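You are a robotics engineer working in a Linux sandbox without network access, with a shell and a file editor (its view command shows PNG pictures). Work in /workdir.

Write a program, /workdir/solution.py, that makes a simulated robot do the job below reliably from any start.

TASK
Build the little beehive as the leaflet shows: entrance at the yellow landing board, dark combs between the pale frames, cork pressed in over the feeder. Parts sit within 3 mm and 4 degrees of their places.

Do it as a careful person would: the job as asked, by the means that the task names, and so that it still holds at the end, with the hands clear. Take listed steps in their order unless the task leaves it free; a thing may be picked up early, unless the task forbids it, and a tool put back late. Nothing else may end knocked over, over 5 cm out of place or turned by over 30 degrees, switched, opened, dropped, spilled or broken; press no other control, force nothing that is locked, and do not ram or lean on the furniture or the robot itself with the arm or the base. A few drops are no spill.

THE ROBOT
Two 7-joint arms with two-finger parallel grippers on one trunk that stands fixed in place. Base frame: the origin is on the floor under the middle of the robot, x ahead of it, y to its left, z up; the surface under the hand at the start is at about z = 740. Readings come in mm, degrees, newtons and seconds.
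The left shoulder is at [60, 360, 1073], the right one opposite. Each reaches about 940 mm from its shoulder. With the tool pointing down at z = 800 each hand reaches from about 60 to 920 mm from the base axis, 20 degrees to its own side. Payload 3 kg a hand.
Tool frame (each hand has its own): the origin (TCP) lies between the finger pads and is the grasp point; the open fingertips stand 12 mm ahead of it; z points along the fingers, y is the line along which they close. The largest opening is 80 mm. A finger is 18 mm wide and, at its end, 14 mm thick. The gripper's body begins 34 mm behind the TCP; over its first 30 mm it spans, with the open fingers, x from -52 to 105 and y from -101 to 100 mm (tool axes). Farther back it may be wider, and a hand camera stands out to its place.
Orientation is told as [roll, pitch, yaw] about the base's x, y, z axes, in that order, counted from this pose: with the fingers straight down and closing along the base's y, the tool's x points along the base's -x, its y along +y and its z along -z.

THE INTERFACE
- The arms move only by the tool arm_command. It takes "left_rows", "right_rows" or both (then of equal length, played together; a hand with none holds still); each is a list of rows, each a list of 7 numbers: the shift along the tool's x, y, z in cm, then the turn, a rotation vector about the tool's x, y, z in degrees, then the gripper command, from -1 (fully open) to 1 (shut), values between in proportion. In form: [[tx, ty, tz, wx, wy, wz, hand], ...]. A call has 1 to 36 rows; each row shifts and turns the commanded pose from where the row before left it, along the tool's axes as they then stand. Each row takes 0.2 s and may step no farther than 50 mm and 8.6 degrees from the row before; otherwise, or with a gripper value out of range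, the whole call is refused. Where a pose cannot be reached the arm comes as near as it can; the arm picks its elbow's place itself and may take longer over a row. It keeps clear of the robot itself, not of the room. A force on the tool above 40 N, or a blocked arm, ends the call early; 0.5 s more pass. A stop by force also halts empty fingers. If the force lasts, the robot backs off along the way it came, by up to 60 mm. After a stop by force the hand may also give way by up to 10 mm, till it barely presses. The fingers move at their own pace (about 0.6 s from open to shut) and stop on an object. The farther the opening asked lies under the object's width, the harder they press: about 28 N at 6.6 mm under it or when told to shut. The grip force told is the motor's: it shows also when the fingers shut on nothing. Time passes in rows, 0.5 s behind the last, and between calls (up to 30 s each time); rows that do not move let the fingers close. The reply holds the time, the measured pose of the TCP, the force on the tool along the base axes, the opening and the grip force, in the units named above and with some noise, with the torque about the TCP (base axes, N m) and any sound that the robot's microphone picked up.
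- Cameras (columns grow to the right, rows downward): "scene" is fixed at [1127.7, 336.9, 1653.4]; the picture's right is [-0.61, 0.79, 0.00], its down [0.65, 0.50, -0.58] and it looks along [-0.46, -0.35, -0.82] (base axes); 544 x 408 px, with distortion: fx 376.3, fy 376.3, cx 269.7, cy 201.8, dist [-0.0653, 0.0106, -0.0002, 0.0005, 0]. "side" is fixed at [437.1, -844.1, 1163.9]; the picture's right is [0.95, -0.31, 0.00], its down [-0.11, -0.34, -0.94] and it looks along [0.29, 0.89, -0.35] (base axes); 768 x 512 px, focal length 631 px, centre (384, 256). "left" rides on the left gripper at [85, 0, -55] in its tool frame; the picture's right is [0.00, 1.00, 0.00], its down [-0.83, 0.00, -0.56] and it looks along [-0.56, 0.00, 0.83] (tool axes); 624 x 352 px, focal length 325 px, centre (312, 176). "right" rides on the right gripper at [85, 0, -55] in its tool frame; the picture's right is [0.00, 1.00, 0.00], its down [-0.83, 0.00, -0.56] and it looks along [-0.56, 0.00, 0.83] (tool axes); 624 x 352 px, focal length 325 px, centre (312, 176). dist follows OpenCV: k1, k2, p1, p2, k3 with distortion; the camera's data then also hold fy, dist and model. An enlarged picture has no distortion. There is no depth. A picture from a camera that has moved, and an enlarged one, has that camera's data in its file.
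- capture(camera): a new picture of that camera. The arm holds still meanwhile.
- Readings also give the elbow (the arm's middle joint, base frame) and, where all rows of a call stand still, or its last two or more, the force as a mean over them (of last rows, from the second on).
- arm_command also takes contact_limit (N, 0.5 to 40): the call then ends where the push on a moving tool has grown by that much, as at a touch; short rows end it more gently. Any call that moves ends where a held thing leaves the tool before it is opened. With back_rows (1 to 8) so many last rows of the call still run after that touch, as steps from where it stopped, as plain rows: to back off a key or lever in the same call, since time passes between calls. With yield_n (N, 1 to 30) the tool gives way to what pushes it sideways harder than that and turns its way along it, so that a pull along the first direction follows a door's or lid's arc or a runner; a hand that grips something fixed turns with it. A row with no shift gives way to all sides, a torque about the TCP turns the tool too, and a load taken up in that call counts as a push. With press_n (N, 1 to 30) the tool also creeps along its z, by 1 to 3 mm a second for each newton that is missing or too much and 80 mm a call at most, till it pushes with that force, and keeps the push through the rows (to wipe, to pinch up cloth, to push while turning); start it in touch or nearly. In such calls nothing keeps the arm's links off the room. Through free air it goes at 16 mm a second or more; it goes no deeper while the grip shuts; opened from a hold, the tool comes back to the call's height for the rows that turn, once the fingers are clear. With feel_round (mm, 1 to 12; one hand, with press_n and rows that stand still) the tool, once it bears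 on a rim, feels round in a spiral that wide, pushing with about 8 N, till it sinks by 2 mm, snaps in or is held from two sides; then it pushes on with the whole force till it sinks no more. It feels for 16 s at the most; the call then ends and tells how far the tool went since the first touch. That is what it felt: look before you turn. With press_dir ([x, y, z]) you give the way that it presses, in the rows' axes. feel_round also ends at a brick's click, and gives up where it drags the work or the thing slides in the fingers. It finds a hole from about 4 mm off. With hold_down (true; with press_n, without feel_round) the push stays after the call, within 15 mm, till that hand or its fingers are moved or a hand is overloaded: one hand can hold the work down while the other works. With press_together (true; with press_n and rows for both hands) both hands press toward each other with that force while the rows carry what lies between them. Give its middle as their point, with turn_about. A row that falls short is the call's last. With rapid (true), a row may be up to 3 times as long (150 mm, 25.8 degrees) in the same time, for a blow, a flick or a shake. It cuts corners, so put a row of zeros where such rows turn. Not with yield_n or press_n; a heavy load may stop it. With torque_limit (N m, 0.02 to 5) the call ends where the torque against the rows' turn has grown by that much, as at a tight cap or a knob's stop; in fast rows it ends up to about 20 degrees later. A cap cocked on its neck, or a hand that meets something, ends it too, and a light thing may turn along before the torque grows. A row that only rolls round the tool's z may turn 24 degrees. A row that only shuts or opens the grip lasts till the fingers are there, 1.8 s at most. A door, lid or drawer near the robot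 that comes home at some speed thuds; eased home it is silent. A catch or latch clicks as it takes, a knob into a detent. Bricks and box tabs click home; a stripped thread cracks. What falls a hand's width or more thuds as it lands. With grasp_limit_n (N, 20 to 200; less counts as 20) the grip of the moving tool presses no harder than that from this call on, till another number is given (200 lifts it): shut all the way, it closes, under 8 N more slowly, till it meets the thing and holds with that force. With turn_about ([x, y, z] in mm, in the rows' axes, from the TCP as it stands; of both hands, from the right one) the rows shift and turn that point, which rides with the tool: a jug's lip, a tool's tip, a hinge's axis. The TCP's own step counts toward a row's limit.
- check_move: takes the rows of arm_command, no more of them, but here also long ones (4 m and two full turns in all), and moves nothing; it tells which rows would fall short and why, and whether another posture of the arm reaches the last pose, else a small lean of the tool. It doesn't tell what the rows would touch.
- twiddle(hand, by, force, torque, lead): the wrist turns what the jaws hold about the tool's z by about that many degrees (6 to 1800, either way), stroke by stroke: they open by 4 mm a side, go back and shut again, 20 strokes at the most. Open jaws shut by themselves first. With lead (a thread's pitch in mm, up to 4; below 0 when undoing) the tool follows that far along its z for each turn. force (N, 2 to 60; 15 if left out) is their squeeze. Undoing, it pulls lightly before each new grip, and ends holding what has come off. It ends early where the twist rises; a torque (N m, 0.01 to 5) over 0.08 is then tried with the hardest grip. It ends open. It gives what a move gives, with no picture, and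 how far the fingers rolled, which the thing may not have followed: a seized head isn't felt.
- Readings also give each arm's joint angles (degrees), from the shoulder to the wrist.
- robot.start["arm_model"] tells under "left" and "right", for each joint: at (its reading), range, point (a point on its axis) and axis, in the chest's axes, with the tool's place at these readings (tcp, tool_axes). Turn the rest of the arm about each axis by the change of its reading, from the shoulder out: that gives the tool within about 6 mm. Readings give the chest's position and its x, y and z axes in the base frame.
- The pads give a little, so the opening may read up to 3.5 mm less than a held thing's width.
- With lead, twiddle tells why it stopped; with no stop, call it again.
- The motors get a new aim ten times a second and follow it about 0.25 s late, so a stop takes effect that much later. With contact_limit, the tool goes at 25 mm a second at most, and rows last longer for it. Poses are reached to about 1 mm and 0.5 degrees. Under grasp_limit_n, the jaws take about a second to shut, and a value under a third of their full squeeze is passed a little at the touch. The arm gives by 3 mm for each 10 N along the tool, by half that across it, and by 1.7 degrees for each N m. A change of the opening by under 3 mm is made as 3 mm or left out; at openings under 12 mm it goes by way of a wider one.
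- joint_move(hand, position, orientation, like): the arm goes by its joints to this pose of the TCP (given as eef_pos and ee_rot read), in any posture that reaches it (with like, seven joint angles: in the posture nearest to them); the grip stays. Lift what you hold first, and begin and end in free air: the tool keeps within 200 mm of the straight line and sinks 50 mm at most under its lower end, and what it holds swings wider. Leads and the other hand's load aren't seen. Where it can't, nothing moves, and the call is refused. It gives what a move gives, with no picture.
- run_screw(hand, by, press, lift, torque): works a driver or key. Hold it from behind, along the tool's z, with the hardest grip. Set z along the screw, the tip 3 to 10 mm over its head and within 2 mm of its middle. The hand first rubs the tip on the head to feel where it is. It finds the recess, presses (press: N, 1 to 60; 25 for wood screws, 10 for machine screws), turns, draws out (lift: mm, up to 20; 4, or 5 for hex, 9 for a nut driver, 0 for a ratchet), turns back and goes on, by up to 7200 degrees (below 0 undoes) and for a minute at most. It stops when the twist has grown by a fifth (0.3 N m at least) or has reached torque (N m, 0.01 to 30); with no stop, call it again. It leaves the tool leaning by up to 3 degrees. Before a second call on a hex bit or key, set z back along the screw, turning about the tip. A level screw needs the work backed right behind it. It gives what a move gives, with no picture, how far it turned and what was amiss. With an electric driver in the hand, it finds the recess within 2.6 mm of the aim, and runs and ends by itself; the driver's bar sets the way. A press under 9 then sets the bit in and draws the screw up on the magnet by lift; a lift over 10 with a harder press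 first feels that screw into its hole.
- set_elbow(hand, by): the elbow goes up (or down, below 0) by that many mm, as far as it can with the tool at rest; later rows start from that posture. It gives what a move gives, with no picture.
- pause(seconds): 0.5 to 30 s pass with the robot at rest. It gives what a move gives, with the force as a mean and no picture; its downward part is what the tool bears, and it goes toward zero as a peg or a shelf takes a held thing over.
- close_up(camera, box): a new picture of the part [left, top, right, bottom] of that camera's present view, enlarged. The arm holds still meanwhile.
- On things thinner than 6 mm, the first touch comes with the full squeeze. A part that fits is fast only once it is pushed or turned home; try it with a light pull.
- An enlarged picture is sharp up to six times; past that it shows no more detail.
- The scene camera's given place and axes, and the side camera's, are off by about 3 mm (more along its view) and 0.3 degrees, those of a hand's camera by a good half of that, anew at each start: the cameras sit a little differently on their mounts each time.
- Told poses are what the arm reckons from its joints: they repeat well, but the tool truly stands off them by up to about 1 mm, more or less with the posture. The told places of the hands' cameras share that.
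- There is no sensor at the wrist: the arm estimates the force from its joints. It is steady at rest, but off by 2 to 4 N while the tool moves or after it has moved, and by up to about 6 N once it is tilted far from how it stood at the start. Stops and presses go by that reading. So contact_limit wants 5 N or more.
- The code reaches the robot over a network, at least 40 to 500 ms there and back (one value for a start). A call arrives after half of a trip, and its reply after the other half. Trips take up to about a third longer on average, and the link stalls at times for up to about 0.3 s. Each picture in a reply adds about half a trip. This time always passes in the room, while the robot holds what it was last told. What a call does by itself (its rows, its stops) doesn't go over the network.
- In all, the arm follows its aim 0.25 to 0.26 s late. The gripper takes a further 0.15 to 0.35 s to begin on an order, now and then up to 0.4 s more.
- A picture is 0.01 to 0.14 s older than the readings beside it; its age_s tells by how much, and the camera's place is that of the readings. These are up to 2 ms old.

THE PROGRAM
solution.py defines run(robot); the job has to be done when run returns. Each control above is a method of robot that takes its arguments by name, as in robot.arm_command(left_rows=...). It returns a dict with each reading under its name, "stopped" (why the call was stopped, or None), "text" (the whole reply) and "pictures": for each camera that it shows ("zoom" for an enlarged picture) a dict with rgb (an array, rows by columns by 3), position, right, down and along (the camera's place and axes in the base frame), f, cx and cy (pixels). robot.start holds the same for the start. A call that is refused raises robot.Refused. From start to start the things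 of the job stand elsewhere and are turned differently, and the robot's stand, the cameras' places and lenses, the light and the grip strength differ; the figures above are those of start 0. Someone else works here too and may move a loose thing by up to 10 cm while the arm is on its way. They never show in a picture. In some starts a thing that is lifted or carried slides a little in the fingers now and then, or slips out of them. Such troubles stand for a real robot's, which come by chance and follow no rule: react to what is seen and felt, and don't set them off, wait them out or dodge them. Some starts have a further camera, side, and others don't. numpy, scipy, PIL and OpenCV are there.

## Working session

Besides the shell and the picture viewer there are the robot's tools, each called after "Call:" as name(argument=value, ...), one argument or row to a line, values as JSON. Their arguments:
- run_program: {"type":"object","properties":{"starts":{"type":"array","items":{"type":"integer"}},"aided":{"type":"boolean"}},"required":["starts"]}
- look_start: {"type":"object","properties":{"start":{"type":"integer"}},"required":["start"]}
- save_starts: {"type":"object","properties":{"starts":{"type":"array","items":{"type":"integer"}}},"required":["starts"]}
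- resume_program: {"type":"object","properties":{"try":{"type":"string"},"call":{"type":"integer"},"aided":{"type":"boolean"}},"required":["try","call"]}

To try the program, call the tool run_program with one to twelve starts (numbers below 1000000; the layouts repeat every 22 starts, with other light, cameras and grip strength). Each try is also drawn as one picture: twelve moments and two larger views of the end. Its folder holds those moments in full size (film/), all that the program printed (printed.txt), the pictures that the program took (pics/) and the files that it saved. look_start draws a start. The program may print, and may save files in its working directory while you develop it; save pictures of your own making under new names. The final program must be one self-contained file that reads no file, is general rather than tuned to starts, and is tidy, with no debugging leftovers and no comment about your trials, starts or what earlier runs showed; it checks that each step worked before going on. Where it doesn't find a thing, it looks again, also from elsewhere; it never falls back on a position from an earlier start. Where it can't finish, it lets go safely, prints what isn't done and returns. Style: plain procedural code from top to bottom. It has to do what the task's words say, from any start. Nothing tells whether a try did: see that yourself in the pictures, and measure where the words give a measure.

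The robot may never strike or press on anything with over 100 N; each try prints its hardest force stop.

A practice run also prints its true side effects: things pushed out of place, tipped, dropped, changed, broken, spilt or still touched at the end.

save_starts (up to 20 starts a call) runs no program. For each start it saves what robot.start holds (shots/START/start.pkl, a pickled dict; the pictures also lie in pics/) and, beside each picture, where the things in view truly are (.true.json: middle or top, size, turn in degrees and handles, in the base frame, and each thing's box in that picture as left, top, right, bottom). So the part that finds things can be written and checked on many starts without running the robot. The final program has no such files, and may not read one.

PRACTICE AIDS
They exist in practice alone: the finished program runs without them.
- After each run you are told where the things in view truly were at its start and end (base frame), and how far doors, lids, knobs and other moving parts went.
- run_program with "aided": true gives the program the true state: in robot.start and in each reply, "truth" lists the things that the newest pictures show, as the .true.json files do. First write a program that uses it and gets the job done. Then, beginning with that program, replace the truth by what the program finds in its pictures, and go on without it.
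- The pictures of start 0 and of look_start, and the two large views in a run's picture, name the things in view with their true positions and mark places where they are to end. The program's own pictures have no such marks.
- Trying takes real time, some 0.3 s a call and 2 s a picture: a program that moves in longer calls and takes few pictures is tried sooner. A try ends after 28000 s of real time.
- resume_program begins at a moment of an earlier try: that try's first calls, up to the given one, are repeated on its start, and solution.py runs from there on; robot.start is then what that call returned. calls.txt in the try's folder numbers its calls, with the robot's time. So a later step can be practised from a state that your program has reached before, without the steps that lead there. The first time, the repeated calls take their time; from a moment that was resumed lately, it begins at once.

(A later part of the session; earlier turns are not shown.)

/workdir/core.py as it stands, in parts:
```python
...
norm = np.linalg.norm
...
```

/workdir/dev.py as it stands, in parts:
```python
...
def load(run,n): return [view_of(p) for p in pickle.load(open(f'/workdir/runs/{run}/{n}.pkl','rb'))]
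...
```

```bash
cd /workdir && python3 - <<'E'
import pickle,glob,numpy as np
np.set_printoptions(suppress=True,linewidth=200)
start,log=pickle.load(open('runs/017_start2/replies.pkl','rb'))
prev={'left':None,'right':None}
for k,(n,r) in enumerate(log):
    for s in prev:
        if s+'_eef_pos' in r:
            p=np.array(r[s+'_eef_pos'])
            if prev[s] is None or np.linalg.norm(p-prev[s])>200:
                print(k+1,s[0],p.round(),np.round(r[s+'_ee_rot']),np.round(r[s+'_joint angles']))
                prev[s]=p
print({k:(v['range'] if 'range' in v else v) for k,v in enumerate(start['arm_model']['left']['joints'])} if 'joints' in start['arm_model']['left'] else start['arm_model']['left'])
E
```

```text
1 l [ 470.  520. 1130.] [ 0. -0.  0.] [ -6. -22. -14. 132.  -6.  69. -17.]
1 r [ 561. -272. 1007.] [0. 0. 0.] [  5.  -2.   4. 131.   0.  51.  10.]
2 r [ 627. -170. 1183.] [0. 0. 0.] [10.  7.  9. 94. -1. 80. 19.]
6 r [ 470. -520. 1130.] [0. 0. 0.] [ -8. -22. -12. 132.  -5.  69. -18.]
7 l [ 627.  170. 1182.] [ 0. -0.  0.] [11.  6.  8. 94. -1. 80. 19.]
9 l [677. -15. 977.] [  -0.    3. -140.] [ 14.  38.  25.  80. -20.  65. -98.]
19 l [656. -33. 765.] [0. 0. 0.] [28. 54.  7. 83. -9. 44. 38.]
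22 l [656. -33. 981.] [0. 0. 0.] [26. 35.  9. 82. -6. 64. 37.]
23 l [700. 560. 789.] [-0. -0. 90.] [ -6.  45. -13.  97.  14.  39.  64.]
27 l [810. 130. 991.] [  0. -10. -18.] [12. 43.  8. 69. -6. 58.  1.]
33 l [617.  96. 852.] [  0. -10. -10.] [ 22.  27.   3. 120.  -9.  24.  23.]
37 l [ 653.  -15. 1024.] [-0.  3. 60.] [32. 30.  0. 84.  3. 66. 90.]
45 l [ 471.  520. 1130.] [ 0. -0. -0.] [-24. -21.   2. 132.   1.  69. -22.]
46 r [ 690.   -9. 1022.] [  0.   3. 140.] [  21.   34.   12.   78.  -10.   68. -105.]
54 r [ 362. -149. 1145.] [  0. -35.  25.] [ 43. -54.  -7. 164. -21.  37.  25.]
55 l [747. 298. 980.] [-0.  0. 73.] [-6. 30. 13. 90. -7. 60. 83.]
63 l [602.   2. 990.] [  -0.    0. -100.] [ -8.  31.  48. 100. -26.  61. -51.]
80 l [796. 283. 980.] [   0.    0. -107.] [-20.  47.  40.  72. -30.  71. -87.]
88 l [725. -22. 990.] [   0.    0. -100.] [  8.  53.  39.  59. -31.  77. -58.]
108 r [ 498. -297. 1146.] [  0. -35.  60.] [ 61. -53. -54. 146. -21.  47. -37.]
109 l [651. 328. 980.] [   0.   -0. -107.] [-41.  19.  47. 115. -17.  53. -92.]
117 l [680.  85. 992.] [  0.  -0. -11.] [ -3.  31.  32.  92. -18.  62.  24.]
134 l [700. 312. 980.] [   0.    0. -107.] [-35.  28.  45. 103. -23.  58. -88.]
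142 l [ 646. -102.  993.] [ -0.   0. -10.] [ 19.  45.  30.  69. -22.  72.  38.]
159 l [ 562.  267. 1191.] [  0. -27. -70.] [-13. -16.  14. 122.  32.  66. -80.]
160 r [ 636. -350.  979.] [-0.  0. -4.] [ 58.  21. -60. 118.  23.  54. -11.]
168 r [652. -72. 996.] [  0.   0. -10.] [ 69.  34. -52.  97.  30.  64.  18.]
188 r [ 645. -249.  892.] [-0.  0. -4.] [ 58.  33. -50. 116.  34.  47.  -8.]
204 r [663.  -8. 996.] [  0.  -0. -10.] [ 65.  39. -46.  86.  30.  68.  24.]
224 r [ 639. -300.  980.] [-0.  0. -4.] [ 61.  21. -58. 117.  22.  54.  -5.]
232 r [668.  23. 997.] [ -0.   0. -10.] [ 64.  43. -45.  79.  31.  71.  27.]
253 r [ 629. -450.  980.] [ 0. -0. -4.] [ 49.  21. -61. 118.  23.  54. -21.]
261 r [656. -42. 996.] [ -0.   0. -10.] [ 67.  36. -49.  92.  29.  66.  21.]
281 r [ 633. -399.  979.] [ 0.  0. -4.] [ 53.  21. -60. 118.  23.  54. -16.]
289 r [673.  53. 996.] [  0.  -0. -10.] [ 62.  47. -44.  71.  32.  74.  29.]
308 r [ 456. -258. 1158.] [ -0. -33.  50.] [ 66. -64. -49. 151. -39.  52.  -8.]
309 l [700. 560. 981.] [ 0.  0. -0.] [-21.  26.   4.  96.  -2.  58. -16.]
313 l [701. 561. 766.] [0. 0. 0.] [-21.  47.   4.  96.  -5.  37. -14.]
316 l [701. 560. 981.] [0. 0. 0.] [-22.  26.   5.  96.  -3.  58. -15.]
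317 l [663. -11. 924.] [   0.    0. -100.] [  9.  41.  29.  87. -22.  58. -56.]
332 l [607. 173. 816.] [  0.   0. -90.] [ -3.  31.  21. 120. -20.  32. -57.]
338 l [651. -74. 955.] [  0.  -0. -45.] [ 21.  42.  21.  77. -16.  64.  -1.]
362 l [ 454.  237. 1157.] [ -0. -33. -50.] [ -2. -41.  12. 151.  40.  50. -62.]
363 r [ 836. -297.  980.] [ 0.  0. 80.] [ 159.  -65. -120.   50.  -52.   85.  -59.]
371 r [662. -10. 984.] [ 0.  0. 80.] [ 163.  -54. -112.   85.  -50.   76.  -24.]
385 l [ 470.  520. 1129.] [ 0. -0.  0.] [-37. -22.  14. 132.   6.  69. -26.]
386 r [ 470. -520. 1129.] [ 0. -0.  0.] [ 55. -50. -58. 129. -41.  84.  13.]
{'at': [7.36, -1.81, 2.35, 126.3, 0.08, 55.44, 9.63], 'range': [[-164.0, 164.0], [-99.0, 99.0], [-164.0, 164.0], [6.0, 174.0], [-164.0, 164.0], [-33.0, 179.0], [-209.0, 119.0]], 'point': [[60.0, 360.0, 0.0], [60.0, 360.0, 0.0], [50.1, 361.3, 315.8], [131.4, 347.4, 318.5], [489.4, 286.3, 169.0], [489.4, 286.3, 169.0], [576.3, 271.5, 62.1]], 'axis': [[0.0, 0.0, -1.0], [0.1281, 0.9918, 0.0], [0.0314, -0.0041, -0.9995], [0.1686, 0.9857, 0.0013], [-0.8125, 0.1383, 0.5663], [0.1678, 0.9858, 0.0001], [-0.0012, 0.0001, 1.0]], 'slides': [False, False, False, False, False, False, False], 'tcp': [576.4, 271.5, -37.9], 'tool_axes': [[-1.0, 0.0006, -0.0012], [0.0006, 1.0, -0.0001], [0.0012, -0.0001, -1.0]]}
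```

```bash
cd /workdir && for s in 2 3 4; do echo == $s; grep -n -A14 " cork \[" runs/017_start$s/printed.txt | grep -v "find\|confirm\|measure" | tail -22 | cut -c1-190; done; grep -h -B2 -A6 "left the tool\|slipped" runs/017_start2/printed.txt runs/016_start6/printed.txt | cut -c1-200 | head -80
```

```text
== 2
387-#354 press [ 0.55 -0.36 27.93] [-2.4  3.7  8. ]
388-  #355 t624.5 l n6 [652.6 -74.7 898.9   0.2   0.  -44.8] err [-0.7  0.1 -7.3 -0.2  0.  -0.2] F [-1.7  3.7 12.4] w 0.0 
389-#355 press [ 0.55 -0.46 27.83] [-1.7  3.7 12.4]
390-  #356 t626.3 l n6 [652.7 -74.8 898.8   0.2  -0.1 -44.8] err [ -0.9   0.1 -10.2  -0.2  -0.1  -0.2] F [-3.1  5.  17.4] w 0.0 
391-#356 press [ 0.65 -0.56 27.73] [-3.1  5.  17.4]
392-  #357 t627.9 l n5 [652.8 -74.9 898.8   0.2  -0.1 -44.8] err [ -1.    0.1 -12.2  -0.2  -0.1  -0.2] F [-4.2  5.9 20.9] w 0.0 
393-#357 press [ 0.75 -0.66 27.73] [-4.2  5.9 20.9]
394-  #358 t629.7 l n6 [651.9 -74.1 928.    0.1   0.3 -44.8] err [ 0.2 -0.  -0.4 -0.1  0.3 -0.2] F [ 0.   2.5 -0.9] w 0.0 
395-  #359 t631.1 l n1 [651.7 -74.4 927.9  -0.2   0.1 -44.9] err [ 0.1 -0.4 -0.3  0.2  0.1 -0.1] F [ 0.1  3.  -0.1] w 59.6 
--
397:#361 seat cork [63.91 -0.32  2.35 -0.03 -0.36 99.92] 0.85
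398-  #362 t638.5 l n19 [ 454.4  237.3 1157.1   -0.4  -33.1  -49.7] err [ 0.4 -0.2  0.1  0.2 -0.1 -0.3] F [-1.4  1.7  0.6] w 79.8 
399-  #363 t643.3 r n17 [ 836.  -297.3  979.6    0.2    0.    79.6] err [ 0.  -0.2  0.4 -0.2 -0.   0.1] F [-0.2 -0.4  1.2] w 32.2 
401-  #365 t645.6 r n7 [ 837.  -296.6  867.7    0.3    0.    80.1] err [ 0.3  0.3  0.3 -0.3 -0.  -0.2] F [-1.1  0.9 -0.9] w 32.2 
403-  #367 t648.6 r n8 [ 836.7 -296.8  817.1    0.3    0.    80.1] err [ 0.6  0.6  0.8 -0.3  0.  -0.2] F [ 0.4 -1.  -0.6] w 32.2 
404-  #368 t649.6 r n1 [ 837.1 -296.5  817.3    0.2    0.    80.1] err [ 0.2  0.2  0.6 -0.2  0.  -0.2] F [-0.4  1.1 -0.2] w 15.7 
405-  #369 t651.0 r n4 [ 837.  -296.3  844.8    0.3    0.    80.1] err [ 0.   0.4  1.1 -0.3  0.  -0.2] F [ 0.5  0.1 -3.4] w 15.7 
406-  #370 t653.2 r n8 [ 837.6 -296.5  979.5    0.3    0.    80.1] err [ 0.1 -0.2  0.5 -0.3  0.  -0.2] F [ 0.7  0.7 -4.2] w 15.7 
407-  #371 t656.6 r n14 [662.5  -9.7 984.    0.2   0.   80.1] err [-0.3 -0.3 -0.  -0.2 -0.  -0.1] F [ 0.2  0.9 -3.3] w 15.7 
408-#373 hive left [663.6 -10.3 739.6   0.    0.  -99.9] 0.93
410-  #374 t658.7 r n2 [662.3 -10.4 960.8  -0.2   0.1  80. ] err [-0.   0.3  0.8  0.2  0.1 -0.1] F [-0.7 -0.4 -2.5] w 15.7 
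411-#376 hive left [663.8 -10.5 739.7   0.    0.  -99.9] 0.93
== 3
380-  #348 t623.2 l n6 [675.8 -56.9 898.6   0.   -0.1 -45.2] err [-0.4 -0.1 -7.   0.  -0.1  0.2] F [-0.6  0.7 10.9] w 0.0 
381-#348 press [ 0.23 -0.34 27.51] [-0.6  0.7 10.9]
382-  #349 t625.1 l n6 [676.2 -57.3 898.5   0.   -0.1 -45.2] err [-1.  -0.1 -9.9  0.  -0.1  0.2] F [-2.   1.7 15.4] w 0.0 
383-#349 press [ 0.63 -0.74 27.41] [-2.   1.7 15.4]
384-  #350 t626.7 l n5 [675.9 -57.2 897.6   0.   -0.1 -45.2] err [ -0.7  -0.2 -11.    0.   -0.1   0.2] F [-3.6  2.2 17. ] w 0.0  heard: snap
385-#350 press [ 0.33 -0.64 26.51] [-3.6  2.2 17. ]
386-  #351 t628.5 l n6 [675.3 -56.3 928.4   0.    0.2 -45.2] err [ 0.4 -0.  -0.8 -0.   0.2  0.2] F [-0.6  0.7 -0.1] w 0.0 
387-  #352 t630.1 l n1 [675.3 -56.3 928.3  -0.1   0.2 -45.2] err [ 0.4 -0.  -0.7  0.1  0.2  0.2] F [-0.6  0.5  0. ] w 59.5 
--
389:#354 seat cork [63.71 -0.16  1.23  0.05 -0.36 99.24] 0.97
390-  #355 t637.6 l n19 [ 476.9  257.2 1157.3   -0.1  -32.9  -49.7] err [ 0.3  0.6 -0.3 -0.1  0.1 -0.3] F [ 0.6  0.  -2.9] w 79.6 
391-  #356 t642.2 r n16 [ 827.5 -301.7  980.1   -0.1    0.1   71.2] err [ 0.3  0.4 -0.1  0.1  0.1 -0.1] F [0.7 0.6 0.5] w 32.4 
393-  #358 t644.5 r n7 [ 830.6 -305.5  868.    -0.     0.2   71.6] err [ 0.5 -0.4 -0.  -0.   0.2  0.3] F [0.2 1.4 0.7] w 32.4 
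395-  #360 t647.6 r n8 [ 830.7 -306.4  818.1    0.     0.2   72.1] err [ 0.1 -0.  -0.1  0.   0.2 -0. ] F [1.9 0.9 0. ] w 32.4 
396-  #361 t648.9 r n1 [ 830.7 -306.5  818.2    0.     0.2   72. ] err [ 0.2 -0.1 -0.2 -0.   0.2  0.1] F [2.6 0.8 0.4] w 15.9 
397-  #362 t650.3 r n4 [ 830.7 -306.6  845.3    0.     0.2   72.1] err [ 0.3 -0.1  0.7  0.   0.2 -0. ] F [ 0.   1.3 -2.9] w 15.9 
398-  #363 t652.5 r n8 [ 830.6 -306.3  980.2    0.     0.2   72.2] err [ 0.1  0.1 -0.2  0.   0.2 -0.1] F [ 0.1  0.  -3.3] w 15.9 
399-  #364 t655.6 r n15 [693.8 -11.2 999.6  -0.1   0.   81. ] err [ 18.8 -12.6 -15.7   0.1   0.    0.6] F [-0.2  1.1 -2.7] w 15.9 
400-Setback: the right arm did not get where it was sent
401-  #365 t656.6 r n2 [ 693.9  -11.7 1000.    -0.1    0.    81. ] err [ 0.5 -0.2 -0.4  0.   0.  -0. ] F [ 0.3  1.1 -2.8] w 15.9 
402-  #366 t657.6 r n4 [ 692.8  -10.6 1000.    -0.1    0.    81.1] err [ 18.4 -11.5 -16.1   0.1   0.    0.5] F [-0.2  0.5 -3.5] w 15.9 
403-Setback: the right arm did not get where it was sent
== 4
432-#394 press [ 0.47 -0.28 26.97] [ 2.4 -0.9  6.8]
433-  #395 t678.8 l n6 [656.1 -44.1 897.9   0.1  -0.3 -45. ] err [-0.6  0.2 -6.4 -0.1 -0.3 -0. ] F [ 0.4  0.6 11.8] w 0.0 
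434-#395 press [ 0.57 -0.28 26.87] [ 0.4  0.6 11.8]
435-  #396 t680.6 l n6 [656.1 -44.1 897.8   0.1  -0.4 -45. ] err [-0.6  0.2 -9.3 -0.1 -0.4 -0. ] F [ 0.4  0.  16.6] w 0.0 
436-#396 press [ 0.57 -0.28 26.77] [ 0.4  0.  16.6]
437-  #397 t682.2 l n5 [656.1 -44.1 897.7   0.1  -0.4 -45. ] err [ -0.6   0.2 -11.2  -0.1  -0.4  -0. ] F [-0.7  0.9 19.9] w 0.0 
438-#397 press [ 0.57 -0.28 26.67] [-0.7  0.9 19.9]
439-  #398 t684.1 l n6 [655.3 -43.6 928.1   0.   -0.2 -45. ] err [ 0.3 -0.  -0.6 -0.  -0.2 -0. ] F [ 1.2 -2.4 -1.8] w 0.0 
440-  #399 t685.5 l n1 [655.3 -43.6 928.1   0.   -0.2 -45. ] err [ 0.3 -0.  -0.6 -0.  -0.2 -0. ] F [ 1.2 -2.4 -1.8] w 59.5 
--
442:#401 seat cork [ 63.51   0.01   2.12  -0.    -0.33 100.43] 0.82
443-  #402 t692.9 l n19 [ 458.2  266.4 1156.9   -0.3  -32.9  -49.8] err [ 0.5  0.1  0.2  0.2  0.1 -0.2] F [ 3.6 -2.2  0.1] w 79.7 
444-  #403 t697.5 r n17 [ 846.  -287.7  979.9    0.2   -0.1   83.5] err [-0.6 -0.3  0.1 -0.2 -0.1  0.3] F [-0.4  2.  -2.4] w 31.6 
446-  #405 t699.8 r n7 [ 853.1 -288.8  867.6    0.1   -0.1   83.5] err [ 0.4 -0.8  0.4 -0.1 -0.1  0.2] F [-2.5  0.9 -1.7] w 31.6 
448-  #407 t702.9 r n8 [ 853.6 -288.5  818.     0.2   -0.1   84. ] err [ 0.5 -0.8 -0.1 -0.2 -0.1 -0.2] F [-1.6  1.8  0. ] w 31.6 
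449-  #408 t704.1 r n1 [ 853.6 -288.5  818.     0.1   -0.1   84. ] err [ 0.5 -0.8 -0.1 -0.1 -0.1 -0.2] F [-1.6  1.6  0. ] w 15.8 
450-  #409 t705.5 r n4 [ 853.8 -287.7  845.8    0.1   -0.1   84. ] err [-0.3 -0.9  0.1 -0.1 -0.1 -0.2] F [-1.8  1.7 -4. ] w 15.8 
451-  #410 t707.9 r n8 [ 847.2 -288.9  979.7    0.1    0.    84. ] err [ 0.4 -0.4  0.3 -0.1  0.  -0.2] F [-0.6 -0.3 -5.3] w 15.8 
452-  #411 t711.7 r n15 [665.9  18.9 982.7  -0.2  -0.1  79.7] err [-0.  -0.1  1.2  0.2 -0.1  0.2] F [-0.8  0.9 -2.6] w 15.8 
453-#413 hive left [ 666.1   18.   739.9    0.     0.  -100.3] 0.92
455-  #414 t713.9 r n2 [666.6  17.5 958.2   0.2  -0.4  79.8] err [ 0.5 -0.1  0.4 -0.1 -0.2  0. ] F [-0.7 -0.4 -4.1] w 15.8 
456-#416 hive left [ 666.1   18.2  739.9    0.     0.  -100.3] 0.94
  #190 t376.4 r n8 [ 644.9 -248.3  841.8   -0.1    0.    -3.8] err [0.4 0.  0.2 0.1 0.  0.1] F [1.3 0.3 0.5] w 32.2 
  #191 t377.6 r n1 [ 644.9 -248.4  841.8   -0.2    0.    -3.9] err [ 0.4 -0.1  0.2  0.2  0.   0.2] F [1.3 0.1 0.5] w 15.1 
  #192 t378.9 r n4 [ 645.1 -248.2  869.8   -0.1    0.    -3.8] err [0.2 0.1 0.2 0.1 0.  0.1] F [0.3 1.9 0.3] w 0.0 stopped in row 4 (right hand): the held thing left the tool; the commanded pose 
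Setback: the comb 1 slipped out of the fingers
  #193 t381.7 r n11 [ 645.3 -248.3  979.7   -0.1    0.    -3.8] err [-0.2 -0.1  0.3 -0.  -0.  -0. ] F [ 0.  -0.3  0.5] w 0.0 
  #194 t383.3 r n2 [ 645.3 -248.3  979.7   -0.1    0.    -3.8] err [-0.2 -0.1  0.3 -0.   0.  -0. ] F [ 0.  -0.3  0.4] w 31.9 
#195 confirm comb 1 [ 644.8 -248.2  839.     0.    -0.    -3.6] 0.99 0.84 [ 645.1 -248.2  839.     0.     0.    -3.8]
  #196 t384.5 r n2 [ 645.3 -248.3  979.7   -0.1    0.    -3.8] err [-0.5 -0.   0.3  0.1  0.   0.2] F [ 0.  -0.3  0.5] w 31.9 
#197 confirm comb 1 [ 644.8 -248.2  839.     0.    -0.    -3.6] 0.99 0.86 [ 644.8 -248.2  839.     0.     0.    -3.6]
  #198 t386.7 r n7 [ 645.1 -248.1  892.3   -0.1    0.    -3.9] err [-0.3  0.1 -0.3  0.1  0.   0.3] F [1.  1.4 1. ] w 31.9 
--
  #112 t248.3 l n1 [729.2 214.2 837.1  -0.1   0.  -60. ] err [-0.   0.1 -0.1  0.1 -0.  -0.1] F [0.4 0.9 0. ] w 8.9 
  #113 t249.8 l n4 [729.1 214.1 864.3  -0.1   0.  -60. ] err [-0.1 -0.   0.7  0.1 -0.  -0.1] F [0.4 1.6 0.1] w 8.9 
  #114 t251.4 l n7 [729.  213.9 976.   -0.1   0.  -60. ] err [-0.2 -0.2  4.   0.1 -0.  -0.1] F [ 0.1 -0.1 -1.4] w 0.0 stopped in row 6 (left hand): the held thing left the tool; the commanded pose is 
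Setback: the entrance wall slipped out of the fingers
  #115 t252.5 l n2 [729.1 213.8 979.9  -0.1   0.  -60. ] err [-0.1  0.   0.1  0.  -0.  -0. ] F [ 0.4  0.1 -1.5] w 25.2 
#116 confirm entrance wall [734.82 200.41 855.    -0.03   0.   117.11] 0.26 0.05 [729.03 213.92 855.     0.     0.   120.  ]
#116 find entrance wall [702.29 247.64 855.    -0.15  -0.   -57.68] 0.51
  #117 t255.3 l n8 [702.5 247.5 979.5  -0.1   0.  -58. ] err [-0.2  0.2  0.5 -0.   0.   0.3] F [ 1.2 -0.1 -1. ] w 25.2 
#118 confirm entrance wall [701.35 248.81 855.     0.    -0.   -56.08] 0.30 0.40 [702.29 247.64 855.     0.     0.   -57.68]
#118 find entrance wall [687.44 252.95 855.    -0.05   0.   130.51] 0.31
```

```bash
cd /workdir && grep -H "heard" runs/01[1-7]*/printed.txt | sed 's/err.*heard/heard/' | cut -c1-170 | head -60; ls runs/017_start2; python3 - <<'E'
import json,glob
print(open(glob.glob('shots/0/pics/*scene.true.json')[0]).read()[:2500] if glob.glob('shots/0/pics/*scene.true.json') else glob.glob('shots/0/*'))
E
```

```text
runs/015_start0/printed.txt:  #364 t613.5 l n8 [655.7 -93.7 897.3   0.   -0.1 -45. ] heard: snap
runs/016_start4/printed.txt:  #154 t290.1 l n3 [649.8 -75.6 980.5  -3.6  -0.6  -7.3] heard: thud
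runs/016_start4/printed.txt:  #267 t446.3 r n7 [ 621.6 -308.9  976.8   -0.2   -0.3    2.8] heard: thud
runs/016_start4/printed.txt:  #305 t512.4 l n23 [657.   22.8 924.1  -0.    0.2 -11.7] heard: thud, thud, thud
runs/016_start4/printed.txt:  #344 t563.8 l n6 [644.7 -39.7 901.1  -0.    0.1 -44.9] heard: snap
runs/017_start3/printed.txt:  #350 t626.7 l n5 [675.9 -57.2 897.6   0.   -0.1 -45.2] heard: snap
runs/017_start4/printed.txt:  #68 t160.2 l n2 [807.2 306.5 980.3  -0.   -0.1  95.9] heard: thud
calls.txt
film
film.png
pics
printed.txt
replies.pkl
solution.py
{"time_s": 0.0, "things": [{"name": "hive floor", "centre": [846.0, 10.0, 802.0], "size": [252.0, 154.0, 125.0], "yaw": -96.0, "tilt": 0, "foot_top_z": [740.0, 865.0], "box": [172, 199, 282, 314]}, {"name": "long wall", "centre": [729.0, 327.0, 802.0], "size": [177.0, 16.0, 105.0], "yaw": 115.0, "tilt": 0, "foot_top_z": [750.0, 855.0], "box": [328, 281, 413, 317]}, {"name": "long wall", "centre": [777.0, 349.0, 802.0], "size": [177.0, 16.0, 105.0], "yaw": 115.0, "tilt": 0, "foot_top_z": [750.0, 855.0], "box": [324, 302, 413, 338]}, {"name": "entrance wall", "centre": [638.0, 285.0, 802.0], "size": [117.0, 9.0, 105.0], "yaw": -65.0, "tilt": 0, "foot_top_z": [750.0, 855.0], "box": [344, 244, 401, 272]}, {"name": "vent wall", "centre": [685.0, 307.0, 802.0], "size": [117.0, 9.0, 105.0], "yaw": -65.0, "tilt": 0, "foot_top_z": [750.0, 855.0], "box": [342, 264, 400, 293]}, {"name": "foundation frame", "centre": [616.0, -391.0, 794.0], "size": [121.0, 16.0, 89.0], "yaw": -5.0, "tilt": 0, "foot_top_z": [750.0, 839.0], "box": [166, 118, 200, 158]}, {"name": "comb frame", "centre": [628.0, -241.0, 794.0], "size": [121.0, 16.0, 89.0], "yaw": -5.0, "tilt": 0, "foot_top_z": [750.0, 839.0], "box": [199, 142, 233, 183]}, {"name":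 "comb frame", "centre": [632.0, -191.0, 794.0], "size": [121.0, 16.0, 89.0], "yaw": -5.0, "tilt": 0, "foot_top_z": [750.0, 839.0], "box": [211, 149, 245, 192]}, {"name": "foundation frame", "centre": [620.0, -341.0, 794.0], "size": [121.0, 16.0, 89.0], "yaw": -5.0, "tilt": 0, "foot_top_z": [750.0, 839.0], "box": [177, 126, 210, 167]}, {"name": "frame feeder", "centre": [624.0, -291.0, 794.0], "size": [121.0, 24.0, 89.0], "yaw": -5.0, "tilt": 0, "foot_top_z": [750.0, 839.0], "box": [187, 133, 221, 175]}, {"name": "inner cover", "centre": [644.0, 11.0, 757.0], "size": [214.0, 154.0, 34.0], "yaw": -82.0, "tilt": 0, "foot_top_z": [740.0, 774.0], "box": [235, 185, 326, 256]}, {"name": "hive roof", "centre": [828.0, -302.0, 780.0], "size": [248.0, 190.0, 81.0], "yaw": -90.0, "tilt": 0, "foot_top_z": [740.0, 821.0], "box": [103, 161, 210, 249]}, {"name": "cork", "centre": [705.0, 164.0, 752.0], "size": [30.0, 30.0, 25.0], "yaw": -85.0, "tilt": 0, "foot_top_z": [740.0, 765.0], "box": [308, 256, 320, 268]}, {"name": "slotted stand", "centre": [709.0, 318.0, 754.0], "size": [110.0, 200.0, 28.0], "yaw": -65.0, "tilt": 0, "foot_top_z": [740.0, 768.0], "box": [337, 265, 387, 344]}, {"name": "slotted stand", "centre": [624.0, -291.0, 754.0], "size": [80.0, 24
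```

```bash
cd /workdir && cat tsearch.py tile.py; ls; python3 - <<'E'
import pickle
start,log=pickle.load(open('runs/017_start3/replies.pkl','rb'))
print({k:v for k,v in log[349][1].items() if k not in('truth','text')})
print(log[349][1]['text'][-300:])
E
grep -h " cork \[" runs/017*/printed.txt | grep -v "find\|confirm\|measure"
```

```text
import sys,pickle,json,time
exec(''.join(open(f'src/{n}.py').read() for n in('1_head','2_shapes','3_vision')))
np.set_printoptions(suppress=True,precision=1,linewidth=150)
TN={'floor':'hive floor','cover':'inner cover','roof':'hive roof','comb':'comb frame','pale frame':'foundation frame','feeder':'frame feeder'}
for i in map(int,sys.argv[1:]):
    s=pickle.load(open(f'shots/{i}/start.pkl','rb')); places.clear()
    for h,names in(('left',['cover','floor','long wall 1','long wall 2','entrance wall','vent wall','cork']),('right',['roof','feeder','comb 1','comb 2','pale frame 1','pale frame 2'])):
        hands[h]=dict(mount=np.zeros(6),tool=pose(s[h+'_eef_pos'])@np.diag([-1,1,-1,1.]),opening=80)
        v=view_of(s['pictures'][h],h); tr=json.load(open(f'shots/{i}/pics/000_{h}.true.json'))['things']
        out=[]
        for n in names:
            t0=time.time()
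            T,q=search(n,v,shift(z=TABLE+WAITING[kind(n)]),ON_TABLE if WAITING[kind(n)]==0 else IN_STAND)
            if T is None: out.append(f'{n}:none'); continue
            if q>.45: places[n]=T
            c=apply(T,shape_of(n)['bounds'].mean(0))
            e=[(norm(c[:2]-t['centre'][:2]),wrap(heading(T)-t['yaw'])) for t in tr if t['name']==TN.get(kind(n),kind(n))]
            e=min(e) if e else (-1,0)
            out.append(f'{n[:6]} q{q:.2f} e{e[0]:.0f},{e[1]:.0f} {time.time()-t0:.1f}s')
        print(i,' | '.join(out))
import sys,cv2,numpy as np,glob
# tile.py RUN out cols scale id...
run,out,cols,scale=sys.argv[1],sys.argv[2],int(sys.argv[3]),float(sys.argv[4])
ims=[]
for i in sys.argv[5:]:
    f=sorted(glob.glob(f'runs/{run}/pics/{int(i):03d}_*.png'))[0]
    im=cv2.imread(f); im=cv2.resize(im,(int(624*scale),int(352*scale)),interpolation=cv2.INTER_CUBIC)
    cv2.putText(im,f.split('/')[-1][:-4],(5,16),0,0.5,(0,0,255),1); ims.append(im)
while len(ims)%cols: ims.append(np.zeros_like(ims[0]))
cv2.imwrite(f'v/{out}.png',np.vstack([np.hstack(ims[k:k+cols]) for k in range(0,len(ims),cols)]))
build.sh
cols.py
core.py
dev.py
exp
fit_floor.py
fit_rest.py
fit_u.py
leaf.py
lib0.py
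mont.py
mos.py
pics
replay.py
runs
shots
solution.py
solution_main.py
src
src_ctx3
start0
tab.py
tile.py
tsearch.py
v
vt.py
{'stopped': None, 'time': 626.7, 'left_eef_pos': [675.9, -57.2, 897.6], 'left_ee_rot': [0.0, -0.1, -45.2], 'left_contact_force': [-3.6, 2.2, 17.0], 'left_mean force': [-3.58, 2.31, 17.07], 'left_wrist_torque': [0.07, 0.26, 0.15], 'left_gripper_width': 0.0, 'left_grip_force': 22.8, 'left_joint angles': [15.6, 49.5, 26.6, 74.4, -22.9, 61.2, -0.1], 'left_elbow': [328.0, 247.1, 1222.0], 'right_eef_pos': [479.0, -241.6, 1156.3], 'right_ee_rot': [0.0, -33.2, 49.9], 'right_contact_force': [1.2, 2.3, -1.3], 'right_mean force': [1.17, 2.23, -1.38], 'right_wrist_torque': [-0.37, 0.0, -0.16], 'right_gripper_width': 80.0, 'right_grip_force': 0.2, 'right_joint angles': [65.9, -55.4, -49.1, 148.4, -33.4, 45.6, -10.8], 'right_elbow': [23.1, -595.0, 1297.0], "left joints allow a turn about the tool's z of": [220.0, -130.0], 'chest position': [-0.4, 0.1, 1072.9], 'chest axes': [[1.0, 0.0, 0.0005], [0.0, 1.0, -0.0001], [-0.0005, 0.0001, 1.0]], 'heard': 'snap', 'pictures': {}}
e: 0.2
right_joint angles: [65.9, -55.4, -49.1, 148.4, -33.4, 45.6, -10.8]
right_elbow: [23.1, -595.0, 1297.0]
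left joints allow a turn about the tool's z of: [220.0, -130.0]
chest position: [-0.4, 0.1, 1072.9]
chest axes: [[1.0, 0.0, 0.0005], [0.0, 1.0, -0.0001], [-0.0005, 0.0001, 1.0]]
heard: snap
#349 cork [ 0.34 -0.19 -9.59] [-1.1  2.7  6. ]
#361 seat cork [63.91 -0.32  2.35 -0.03 -0.36 99.92] 0.85
#342 cork [ 0.41 -0.32 -9.84] [-0.4  0.8  5.2]
#354 seat cork [63.71 -0.16  1.23  0.05 -0.36 99.24] 0.97
#389 cork [ 0.13 -0.46 -9.89] [-0.1 -1.2  6.5]
#401 seat cork [ 63.51   0.01   2.12  -0.    -0.33 100.43] 0.82
```

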